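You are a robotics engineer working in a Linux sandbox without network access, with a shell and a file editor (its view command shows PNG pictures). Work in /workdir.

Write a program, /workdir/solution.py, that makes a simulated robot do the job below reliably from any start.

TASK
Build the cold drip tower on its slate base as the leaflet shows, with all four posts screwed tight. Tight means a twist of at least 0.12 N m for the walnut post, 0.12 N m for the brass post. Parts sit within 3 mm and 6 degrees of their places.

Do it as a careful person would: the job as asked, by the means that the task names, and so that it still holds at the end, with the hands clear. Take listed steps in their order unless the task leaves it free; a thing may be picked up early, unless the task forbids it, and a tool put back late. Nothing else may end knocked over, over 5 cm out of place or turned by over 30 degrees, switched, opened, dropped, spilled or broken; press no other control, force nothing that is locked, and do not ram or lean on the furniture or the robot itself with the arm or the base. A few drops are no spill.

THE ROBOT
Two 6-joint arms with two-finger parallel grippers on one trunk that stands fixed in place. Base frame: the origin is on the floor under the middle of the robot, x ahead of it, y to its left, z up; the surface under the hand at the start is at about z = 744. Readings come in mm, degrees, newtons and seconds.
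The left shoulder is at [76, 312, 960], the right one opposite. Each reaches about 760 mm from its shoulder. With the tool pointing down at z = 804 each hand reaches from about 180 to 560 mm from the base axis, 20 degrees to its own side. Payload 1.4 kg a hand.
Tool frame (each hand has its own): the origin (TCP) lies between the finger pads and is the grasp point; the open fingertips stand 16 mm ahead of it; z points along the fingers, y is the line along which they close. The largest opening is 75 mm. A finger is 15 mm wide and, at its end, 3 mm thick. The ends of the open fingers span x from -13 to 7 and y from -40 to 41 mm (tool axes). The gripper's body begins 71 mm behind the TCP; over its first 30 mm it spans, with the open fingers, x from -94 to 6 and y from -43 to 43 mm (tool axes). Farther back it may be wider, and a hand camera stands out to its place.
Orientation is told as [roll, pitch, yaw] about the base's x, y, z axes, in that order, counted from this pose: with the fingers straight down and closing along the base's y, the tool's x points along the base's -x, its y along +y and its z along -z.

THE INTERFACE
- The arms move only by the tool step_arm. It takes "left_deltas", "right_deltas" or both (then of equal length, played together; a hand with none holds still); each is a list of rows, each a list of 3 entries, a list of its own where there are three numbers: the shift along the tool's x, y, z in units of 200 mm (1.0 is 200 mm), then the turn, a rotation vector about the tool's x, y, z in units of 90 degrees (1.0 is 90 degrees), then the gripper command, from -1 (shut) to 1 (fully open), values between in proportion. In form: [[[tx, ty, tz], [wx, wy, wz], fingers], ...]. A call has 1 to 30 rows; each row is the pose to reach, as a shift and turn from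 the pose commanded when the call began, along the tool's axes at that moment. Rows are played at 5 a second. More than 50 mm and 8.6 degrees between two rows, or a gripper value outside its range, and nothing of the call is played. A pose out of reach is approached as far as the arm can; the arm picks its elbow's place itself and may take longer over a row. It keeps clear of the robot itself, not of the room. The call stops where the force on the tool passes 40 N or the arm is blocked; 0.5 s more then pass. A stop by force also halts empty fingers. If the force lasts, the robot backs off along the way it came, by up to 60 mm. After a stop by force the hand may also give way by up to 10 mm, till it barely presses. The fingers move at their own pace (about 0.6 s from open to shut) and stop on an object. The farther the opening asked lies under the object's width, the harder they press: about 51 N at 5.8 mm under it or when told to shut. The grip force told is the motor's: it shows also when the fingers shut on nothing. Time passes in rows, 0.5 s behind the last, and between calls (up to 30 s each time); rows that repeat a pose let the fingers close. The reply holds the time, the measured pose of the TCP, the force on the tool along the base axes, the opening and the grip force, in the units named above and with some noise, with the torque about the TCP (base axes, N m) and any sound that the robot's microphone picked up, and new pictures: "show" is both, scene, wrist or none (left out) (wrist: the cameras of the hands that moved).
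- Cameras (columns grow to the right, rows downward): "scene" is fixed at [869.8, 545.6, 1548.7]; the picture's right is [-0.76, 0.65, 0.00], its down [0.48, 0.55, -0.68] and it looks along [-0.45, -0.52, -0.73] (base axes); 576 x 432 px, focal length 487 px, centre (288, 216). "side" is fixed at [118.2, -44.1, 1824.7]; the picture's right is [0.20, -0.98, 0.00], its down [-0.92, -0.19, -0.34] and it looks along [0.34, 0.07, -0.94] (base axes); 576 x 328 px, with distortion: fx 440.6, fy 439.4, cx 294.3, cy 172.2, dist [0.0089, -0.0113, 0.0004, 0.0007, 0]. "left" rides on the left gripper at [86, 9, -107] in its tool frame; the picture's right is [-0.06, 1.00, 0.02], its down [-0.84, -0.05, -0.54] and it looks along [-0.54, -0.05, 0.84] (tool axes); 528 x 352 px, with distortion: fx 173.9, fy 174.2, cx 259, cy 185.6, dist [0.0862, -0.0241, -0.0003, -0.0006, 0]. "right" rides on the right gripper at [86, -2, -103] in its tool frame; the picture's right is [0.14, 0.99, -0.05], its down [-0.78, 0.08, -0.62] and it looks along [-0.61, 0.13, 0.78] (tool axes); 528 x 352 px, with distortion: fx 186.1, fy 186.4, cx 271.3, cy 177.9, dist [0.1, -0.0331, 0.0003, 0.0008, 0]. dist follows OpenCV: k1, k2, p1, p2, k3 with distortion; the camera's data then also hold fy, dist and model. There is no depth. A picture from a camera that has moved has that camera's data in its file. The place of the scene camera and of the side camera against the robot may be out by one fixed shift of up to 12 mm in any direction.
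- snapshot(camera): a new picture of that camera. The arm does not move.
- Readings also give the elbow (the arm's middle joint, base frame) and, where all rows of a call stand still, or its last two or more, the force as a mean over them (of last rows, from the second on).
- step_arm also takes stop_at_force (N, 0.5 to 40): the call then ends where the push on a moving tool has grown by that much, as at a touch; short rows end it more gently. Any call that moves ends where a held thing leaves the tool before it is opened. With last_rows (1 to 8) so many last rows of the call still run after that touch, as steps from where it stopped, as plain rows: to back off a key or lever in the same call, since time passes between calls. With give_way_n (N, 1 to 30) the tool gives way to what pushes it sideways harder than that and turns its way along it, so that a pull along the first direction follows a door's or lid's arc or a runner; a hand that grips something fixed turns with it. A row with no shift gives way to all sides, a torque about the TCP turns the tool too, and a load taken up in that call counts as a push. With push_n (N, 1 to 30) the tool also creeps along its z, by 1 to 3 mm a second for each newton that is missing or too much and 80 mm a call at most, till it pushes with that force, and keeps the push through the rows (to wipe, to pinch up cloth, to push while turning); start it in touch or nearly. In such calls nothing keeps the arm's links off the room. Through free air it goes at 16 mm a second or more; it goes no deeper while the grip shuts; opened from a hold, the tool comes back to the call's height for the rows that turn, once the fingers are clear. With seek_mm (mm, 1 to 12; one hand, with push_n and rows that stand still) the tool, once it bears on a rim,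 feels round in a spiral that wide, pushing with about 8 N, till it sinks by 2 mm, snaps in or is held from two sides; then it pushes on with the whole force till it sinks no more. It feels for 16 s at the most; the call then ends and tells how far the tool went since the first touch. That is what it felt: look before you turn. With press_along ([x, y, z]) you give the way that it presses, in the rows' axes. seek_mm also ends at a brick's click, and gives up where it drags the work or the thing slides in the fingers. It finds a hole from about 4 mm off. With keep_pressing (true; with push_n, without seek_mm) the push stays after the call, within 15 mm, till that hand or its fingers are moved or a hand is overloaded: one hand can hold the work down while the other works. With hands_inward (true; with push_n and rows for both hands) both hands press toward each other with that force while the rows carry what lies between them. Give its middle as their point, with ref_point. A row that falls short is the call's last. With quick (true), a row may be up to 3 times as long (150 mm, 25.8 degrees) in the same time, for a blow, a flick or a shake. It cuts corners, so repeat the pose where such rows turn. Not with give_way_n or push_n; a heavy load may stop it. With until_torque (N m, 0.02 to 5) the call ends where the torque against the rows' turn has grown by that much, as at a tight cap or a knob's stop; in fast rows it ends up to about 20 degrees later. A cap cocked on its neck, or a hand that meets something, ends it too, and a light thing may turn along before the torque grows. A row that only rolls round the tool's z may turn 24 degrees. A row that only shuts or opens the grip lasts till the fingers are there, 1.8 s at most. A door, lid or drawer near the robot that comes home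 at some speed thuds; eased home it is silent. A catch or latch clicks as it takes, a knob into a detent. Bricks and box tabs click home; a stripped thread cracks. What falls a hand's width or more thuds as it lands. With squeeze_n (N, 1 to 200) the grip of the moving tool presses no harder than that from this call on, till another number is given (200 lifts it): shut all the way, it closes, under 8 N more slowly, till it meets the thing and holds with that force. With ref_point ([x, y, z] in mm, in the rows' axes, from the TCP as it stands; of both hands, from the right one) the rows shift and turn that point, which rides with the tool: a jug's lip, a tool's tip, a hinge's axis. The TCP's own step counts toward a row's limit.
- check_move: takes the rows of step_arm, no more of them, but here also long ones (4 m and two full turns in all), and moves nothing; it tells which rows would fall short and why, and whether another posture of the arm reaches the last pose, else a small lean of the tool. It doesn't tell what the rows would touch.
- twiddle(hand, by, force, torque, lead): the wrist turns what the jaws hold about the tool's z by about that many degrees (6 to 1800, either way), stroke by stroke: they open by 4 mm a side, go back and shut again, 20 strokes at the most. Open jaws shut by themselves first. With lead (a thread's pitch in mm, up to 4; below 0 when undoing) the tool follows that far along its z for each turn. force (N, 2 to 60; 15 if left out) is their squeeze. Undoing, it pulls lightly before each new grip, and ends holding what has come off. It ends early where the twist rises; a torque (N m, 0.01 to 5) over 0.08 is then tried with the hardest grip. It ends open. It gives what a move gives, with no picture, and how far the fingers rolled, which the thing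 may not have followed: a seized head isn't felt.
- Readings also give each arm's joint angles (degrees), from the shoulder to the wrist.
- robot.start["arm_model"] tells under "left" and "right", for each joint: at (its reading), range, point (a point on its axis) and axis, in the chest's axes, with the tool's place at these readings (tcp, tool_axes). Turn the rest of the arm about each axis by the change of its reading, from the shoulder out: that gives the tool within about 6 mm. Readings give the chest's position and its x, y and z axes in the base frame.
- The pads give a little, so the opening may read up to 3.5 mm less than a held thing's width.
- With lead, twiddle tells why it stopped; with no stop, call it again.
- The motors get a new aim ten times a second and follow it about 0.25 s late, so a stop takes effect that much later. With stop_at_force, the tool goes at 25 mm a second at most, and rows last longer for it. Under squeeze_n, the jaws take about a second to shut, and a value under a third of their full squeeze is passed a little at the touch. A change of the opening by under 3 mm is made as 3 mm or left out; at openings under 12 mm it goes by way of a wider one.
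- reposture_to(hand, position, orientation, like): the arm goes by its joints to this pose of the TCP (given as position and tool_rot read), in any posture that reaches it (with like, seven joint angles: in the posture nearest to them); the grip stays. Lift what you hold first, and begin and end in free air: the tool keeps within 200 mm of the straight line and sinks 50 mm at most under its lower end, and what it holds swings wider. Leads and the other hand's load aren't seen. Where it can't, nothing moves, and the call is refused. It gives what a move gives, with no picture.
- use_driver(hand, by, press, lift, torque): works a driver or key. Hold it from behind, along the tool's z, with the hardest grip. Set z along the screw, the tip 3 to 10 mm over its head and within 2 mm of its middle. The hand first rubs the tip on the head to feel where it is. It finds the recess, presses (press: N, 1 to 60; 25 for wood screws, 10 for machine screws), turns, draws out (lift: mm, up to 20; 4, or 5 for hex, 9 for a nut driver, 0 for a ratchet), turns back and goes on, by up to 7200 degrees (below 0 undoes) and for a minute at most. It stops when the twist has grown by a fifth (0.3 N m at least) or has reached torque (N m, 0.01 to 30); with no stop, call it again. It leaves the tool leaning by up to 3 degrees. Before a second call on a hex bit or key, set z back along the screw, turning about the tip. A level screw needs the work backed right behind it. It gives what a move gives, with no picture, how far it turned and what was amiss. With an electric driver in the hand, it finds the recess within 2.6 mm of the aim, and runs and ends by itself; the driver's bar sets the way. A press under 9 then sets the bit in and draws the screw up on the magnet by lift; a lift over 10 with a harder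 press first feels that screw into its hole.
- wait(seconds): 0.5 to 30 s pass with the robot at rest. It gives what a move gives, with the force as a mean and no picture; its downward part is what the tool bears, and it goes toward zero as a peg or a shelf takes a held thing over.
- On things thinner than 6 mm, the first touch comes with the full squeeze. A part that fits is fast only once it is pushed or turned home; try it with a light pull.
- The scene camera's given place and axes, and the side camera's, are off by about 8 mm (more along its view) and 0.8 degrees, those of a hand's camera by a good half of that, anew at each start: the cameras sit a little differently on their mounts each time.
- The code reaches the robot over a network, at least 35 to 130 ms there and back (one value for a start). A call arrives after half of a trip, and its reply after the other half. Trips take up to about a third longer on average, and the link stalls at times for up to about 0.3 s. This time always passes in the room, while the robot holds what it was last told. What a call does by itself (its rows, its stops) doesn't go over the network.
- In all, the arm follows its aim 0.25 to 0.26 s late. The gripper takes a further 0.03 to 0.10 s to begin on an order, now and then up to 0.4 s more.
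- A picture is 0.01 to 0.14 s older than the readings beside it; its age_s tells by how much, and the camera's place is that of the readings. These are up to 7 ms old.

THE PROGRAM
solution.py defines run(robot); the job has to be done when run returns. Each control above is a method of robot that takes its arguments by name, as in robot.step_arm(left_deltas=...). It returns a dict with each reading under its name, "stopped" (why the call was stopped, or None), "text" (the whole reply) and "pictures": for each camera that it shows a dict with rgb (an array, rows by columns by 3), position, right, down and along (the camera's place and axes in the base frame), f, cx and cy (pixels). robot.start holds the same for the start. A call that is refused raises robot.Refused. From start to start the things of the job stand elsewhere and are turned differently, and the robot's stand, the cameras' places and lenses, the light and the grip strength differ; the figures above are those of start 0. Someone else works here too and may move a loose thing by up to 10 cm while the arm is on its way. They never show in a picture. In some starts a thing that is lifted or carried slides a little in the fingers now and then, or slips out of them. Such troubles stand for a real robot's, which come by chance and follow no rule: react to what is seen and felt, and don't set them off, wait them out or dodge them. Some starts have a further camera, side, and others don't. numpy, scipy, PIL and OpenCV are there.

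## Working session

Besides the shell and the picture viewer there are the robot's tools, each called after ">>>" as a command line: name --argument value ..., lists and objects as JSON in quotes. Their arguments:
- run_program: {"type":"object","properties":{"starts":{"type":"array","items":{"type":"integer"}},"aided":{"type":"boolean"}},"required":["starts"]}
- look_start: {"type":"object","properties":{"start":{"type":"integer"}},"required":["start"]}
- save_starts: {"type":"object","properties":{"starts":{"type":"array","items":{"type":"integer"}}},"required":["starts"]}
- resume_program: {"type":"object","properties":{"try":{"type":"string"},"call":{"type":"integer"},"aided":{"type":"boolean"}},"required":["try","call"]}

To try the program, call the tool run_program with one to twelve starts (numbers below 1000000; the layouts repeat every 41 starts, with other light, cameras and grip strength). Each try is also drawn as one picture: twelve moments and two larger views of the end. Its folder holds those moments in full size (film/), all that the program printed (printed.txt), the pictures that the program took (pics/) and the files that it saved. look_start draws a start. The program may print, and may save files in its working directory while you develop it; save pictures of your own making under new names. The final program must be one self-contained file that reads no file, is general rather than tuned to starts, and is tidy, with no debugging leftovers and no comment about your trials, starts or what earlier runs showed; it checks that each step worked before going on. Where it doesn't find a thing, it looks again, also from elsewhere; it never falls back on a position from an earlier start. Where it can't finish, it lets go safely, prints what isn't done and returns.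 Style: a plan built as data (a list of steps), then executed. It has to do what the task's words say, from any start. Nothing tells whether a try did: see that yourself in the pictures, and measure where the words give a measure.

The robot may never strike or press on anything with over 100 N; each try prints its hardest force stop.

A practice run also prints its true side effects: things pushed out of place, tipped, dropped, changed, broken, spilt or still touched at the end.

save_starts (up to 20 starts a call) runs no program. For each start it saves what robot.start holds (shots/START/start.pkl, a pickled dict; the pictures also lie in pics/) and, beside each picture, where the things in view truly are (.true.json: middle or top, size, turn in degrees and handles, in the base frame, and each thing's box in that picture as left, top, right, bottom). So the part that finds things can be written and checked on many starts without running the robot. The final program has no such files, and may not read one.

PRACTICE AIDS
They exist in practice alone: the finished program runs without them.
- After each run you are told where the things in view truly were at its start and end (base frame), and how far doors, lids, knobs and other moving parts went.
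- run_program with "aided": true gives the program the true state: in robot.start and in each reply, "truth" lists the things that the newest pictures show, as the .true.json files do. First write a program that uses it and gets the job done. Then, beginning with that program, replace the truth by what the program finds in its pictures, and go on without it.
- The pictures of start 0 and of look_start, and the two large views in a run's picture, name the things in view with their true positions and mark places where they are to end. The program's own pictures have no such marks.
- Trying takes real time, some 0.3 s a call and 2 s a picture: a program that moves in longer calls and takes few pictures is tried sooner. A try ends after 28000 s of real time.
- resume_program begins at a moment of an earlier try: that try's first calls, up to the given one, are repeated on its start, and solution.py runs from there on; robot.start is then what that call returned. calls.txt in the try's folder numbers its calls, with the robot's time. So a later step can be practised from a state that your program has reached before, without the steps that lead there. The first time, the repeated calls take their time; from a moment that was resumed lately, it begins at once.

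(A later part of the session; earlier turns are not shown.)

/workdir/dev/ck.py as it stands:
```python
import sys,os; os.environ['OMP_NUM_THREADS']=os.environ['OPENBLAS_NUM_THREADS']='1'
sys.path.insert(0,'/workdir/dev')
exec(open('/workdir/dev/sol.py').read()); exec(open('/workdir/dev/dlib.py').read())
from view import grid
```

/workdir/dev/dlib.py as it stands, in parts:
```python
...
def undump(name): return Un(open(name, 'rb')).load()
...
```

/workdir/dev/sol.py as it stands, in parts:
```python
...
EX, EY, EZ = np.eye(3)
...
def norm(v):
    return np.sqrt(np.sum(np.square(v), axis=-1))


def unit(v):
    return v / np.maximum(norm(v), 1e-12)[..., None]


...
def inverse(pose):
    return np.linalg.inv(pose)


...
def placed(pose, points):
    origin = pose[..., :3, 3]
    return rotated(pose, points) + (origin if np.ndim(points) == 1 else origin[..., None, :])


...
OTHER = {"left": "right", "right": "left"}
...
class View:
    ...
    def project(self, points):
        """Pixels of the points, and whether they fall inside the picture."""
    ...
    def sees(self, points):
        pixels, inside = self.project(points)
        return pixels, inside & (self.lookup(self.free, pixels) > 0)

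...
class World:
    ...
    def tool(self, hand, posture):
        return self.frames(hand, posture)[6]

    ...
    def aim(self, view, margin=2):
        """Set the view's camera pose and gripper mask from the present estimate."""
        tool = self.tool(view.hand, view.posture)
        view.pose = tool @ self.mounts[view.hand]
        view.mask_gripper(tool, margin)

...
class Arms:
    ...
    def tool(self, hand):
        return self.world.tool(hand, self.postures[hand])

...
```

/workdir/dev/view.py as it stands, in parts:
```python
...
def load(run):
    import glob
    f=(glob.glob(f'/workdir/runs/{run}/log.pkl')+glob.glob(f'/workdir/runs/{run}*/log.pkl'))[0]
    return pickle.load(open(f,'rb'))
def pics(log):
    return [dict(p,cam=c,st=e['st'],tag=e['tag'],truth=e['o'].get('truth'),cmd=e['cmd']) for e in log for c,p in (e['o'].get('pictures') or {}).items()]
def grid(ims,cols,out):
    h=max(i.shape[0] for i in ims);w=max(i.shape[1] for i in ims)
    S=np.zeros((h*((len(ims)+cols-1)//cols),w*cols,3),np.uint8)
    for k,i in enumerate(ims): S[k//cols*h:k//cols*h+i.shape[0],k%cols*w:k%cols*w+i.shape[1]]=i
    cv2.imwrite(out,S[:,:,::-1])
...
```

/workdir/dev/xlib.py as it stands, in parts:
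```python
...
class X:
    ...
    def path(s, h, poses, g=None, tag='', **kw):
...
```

```bash
cd /workdir && cat > tmp/leaf.py <<'E'
import sys; sys.path.insert(0,'/workdir/dev')
from off import *
import glob
ims=[]
for f in sorted(glob.glob('tmp/f010*.pkl'))[:6]:
    w,V=pickle.load(open(f,'rb')); P=w.clutter.data
    best=None; rs=np.random.default_rng(0)
    for k in range(500):
        a,b,c=P[rs.choice(len(P),3,replace=False)]; n=unit(np.cross(b-a,c-a)); inl=np.abs((P-a)@n)<6
        if abs(n[2])<.8 and (best is None or inl.sum()>best.sum()): best=inl
    Q=P[best]; c=Q.mean(0); n=np.linalg.svd(Q-c)[2][2]; n*=np.sign(n[2]); r=unit(np.cross(EZ,n)); d=np.cross(r,n)
    for v in V: w.aim(v)
    v=max(V,key=lambda v:v.sees(Q)[1].mean()**3*(unit(v.eye-c)@n)/norm(v.eye-c))
    X,Y=np.meshgrid(np.arange(-230,230,.7),np.arange(-170,170,.7)); u=v.project(c+X[...,None]*r+Y[...,None]*d)[0].astype(np.float32)
    ims.append(cv2.remap(v.rgb,u,None,cv2.INTER_CUBIC)); print(f,c,n,norm(v.eye-c))
grid(ims,3,'tmp/a.png')
E
python3 tmp/leaf.py
```

```text
tmp/f010_start41.pkl [736.25 122.39 884.61] [-0.86  0.04  0.51] 370.492190000659
tmp/f010_start43.pkl [626.12 173.95 874.35] [-0.86  0.04  0.51] 398.7482086611392
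tmp/f010_start47.pkl [642.53 165.53 864.69] [-0.86  0.06  0.51] 367.8801710973073
tmp/f010_start49.pkl [772.98 200.43 877.92] [-0.86 -0.06  0.5 ] 397.86827024567833
tmp/f010_start52.pkl [678.16 278.66 863.64] [-0.86 -0.06  0.51] 405.41207158034626
tmp/f010_start56.pkl [650.28 200.28 870.12] [-0.84 -0.19  0.51] 570.490882416209
```

View /workdir/tmp/a.png

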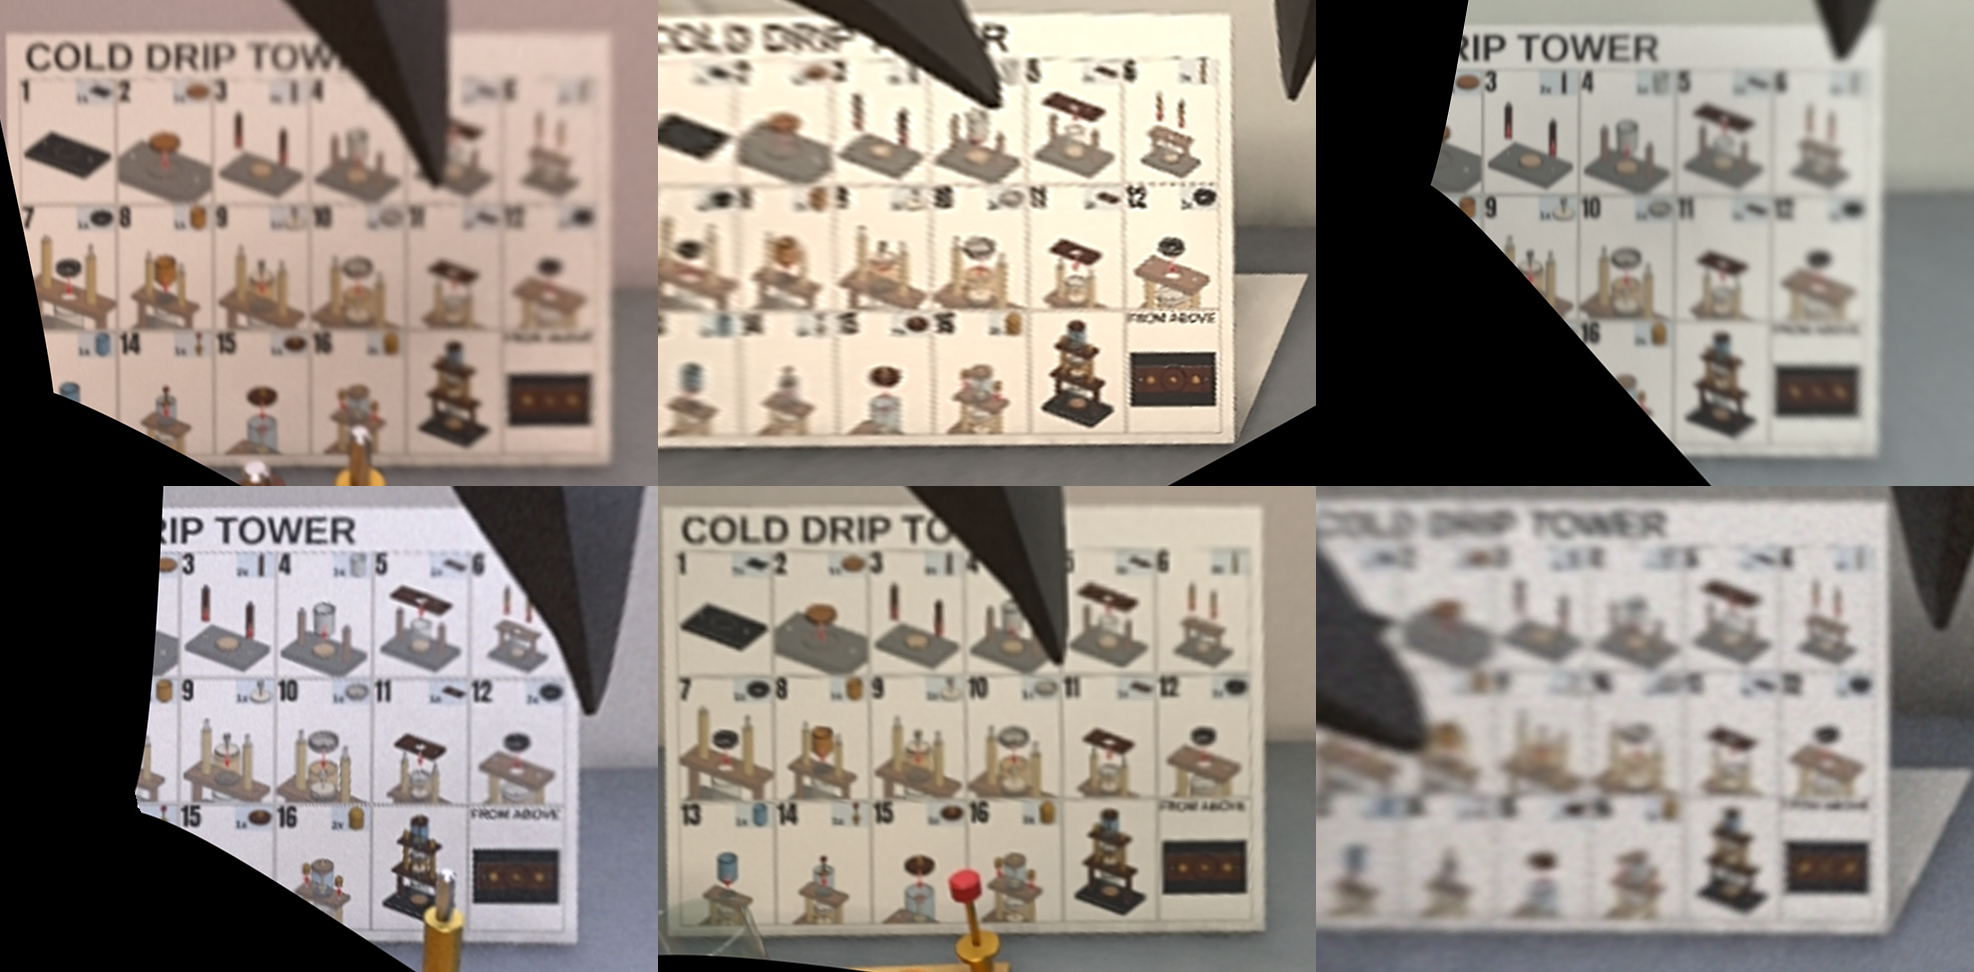

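```bash
cd /workdir && cat > tmp/hand.py <<'E'
import sys; sys.path.insert(0,'/workdir/dev')
from ck import *
ims=[]
for f in ['runs/011_start81/c0112.pkl','runs/011_start47/c0113.pkl']:
    b=undump(f); w=b.world; A=b.arms
    t=[t for t in w.things if t.holder][0]; h=t.holder; v=A.views[OTHER[h]]; w.aim(v); T=w.tool(h,v.postures[h])
    im=cv2.resize((255*(v.rgb/255)**.55).astype(np.uint8),None,fx=2,fy=2,interpolation=cv2.INTER_CUBIC)
    C=np.array(list(product((-94,6),(-43,43),(-71,-101))))
    for a,c in combinations(C,2):
        if (a!=c).sum()==1:
            for p in v.project(placed(T,np.linspace(a,c,12)))[0]: cv2.circle(im,tuple(np.rint(p*2+.5).astype(int).tolist()),1,(0,255,0),-1)
    ims.append(np.ascontiguousarray(im[::-1,::-1])); print(placed(inverse(T),v.eye))
from view import *
P=pics(load('009'))
for k in (29,30): ims.append(cv2.resize((255*(P[k]['rgb'][::-1,::-1]/255)**.55).astype(np.uint8),None,fx=2,fy=2,interpolation=cv2.INTER_CUBIC))
grid([i[:560,150:950] for i in ims],2,'tmp/a.png')
E
python3 tmp/hand.py
```

```text
Traceback (most recent call last):
  File "/workdir/tmp/hand.py", line 6, in <module>
    t=[t for t in w.things if t.holder][0]; h=t.holder; v=A.views[OTHER[h]]; w.aim(v); T=w.tool(h,v.postures[h])
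      ~~~~~~~~~~~~~~~~~~~~~~~~~~~~~~~~~^^^
IndexError: list index out of range
```

View /workdir/tmp/a.png

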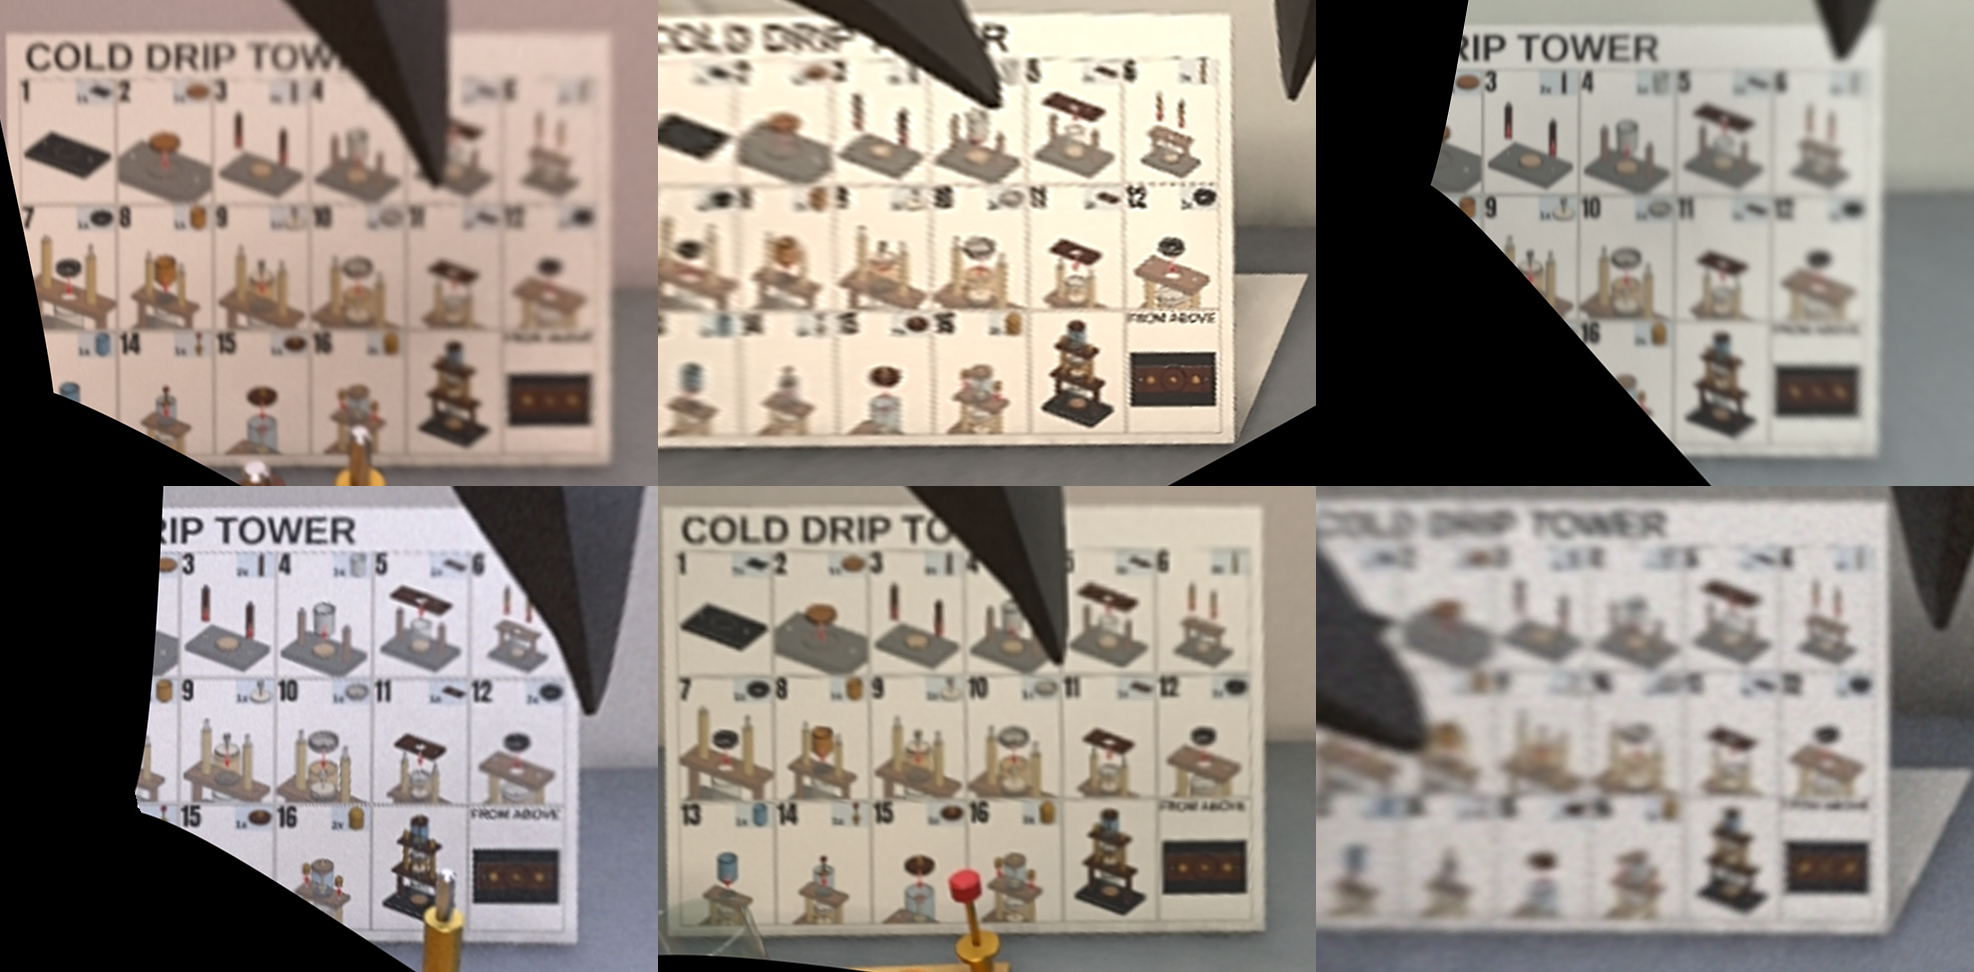

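```bash
cd /workdir && sed -i 's/t=\[t for t in w.things if t.holder\]\[0\]; h=t.holder;/h=min(SIDE,key=lambda h:A.postures[h].opening);/' tmp/hand.py && python3 tmp/hand.py && echo ok
```

```text
[-162.09   55.79  124.71]
[  16.66 -191.72   62.82]
ok
```

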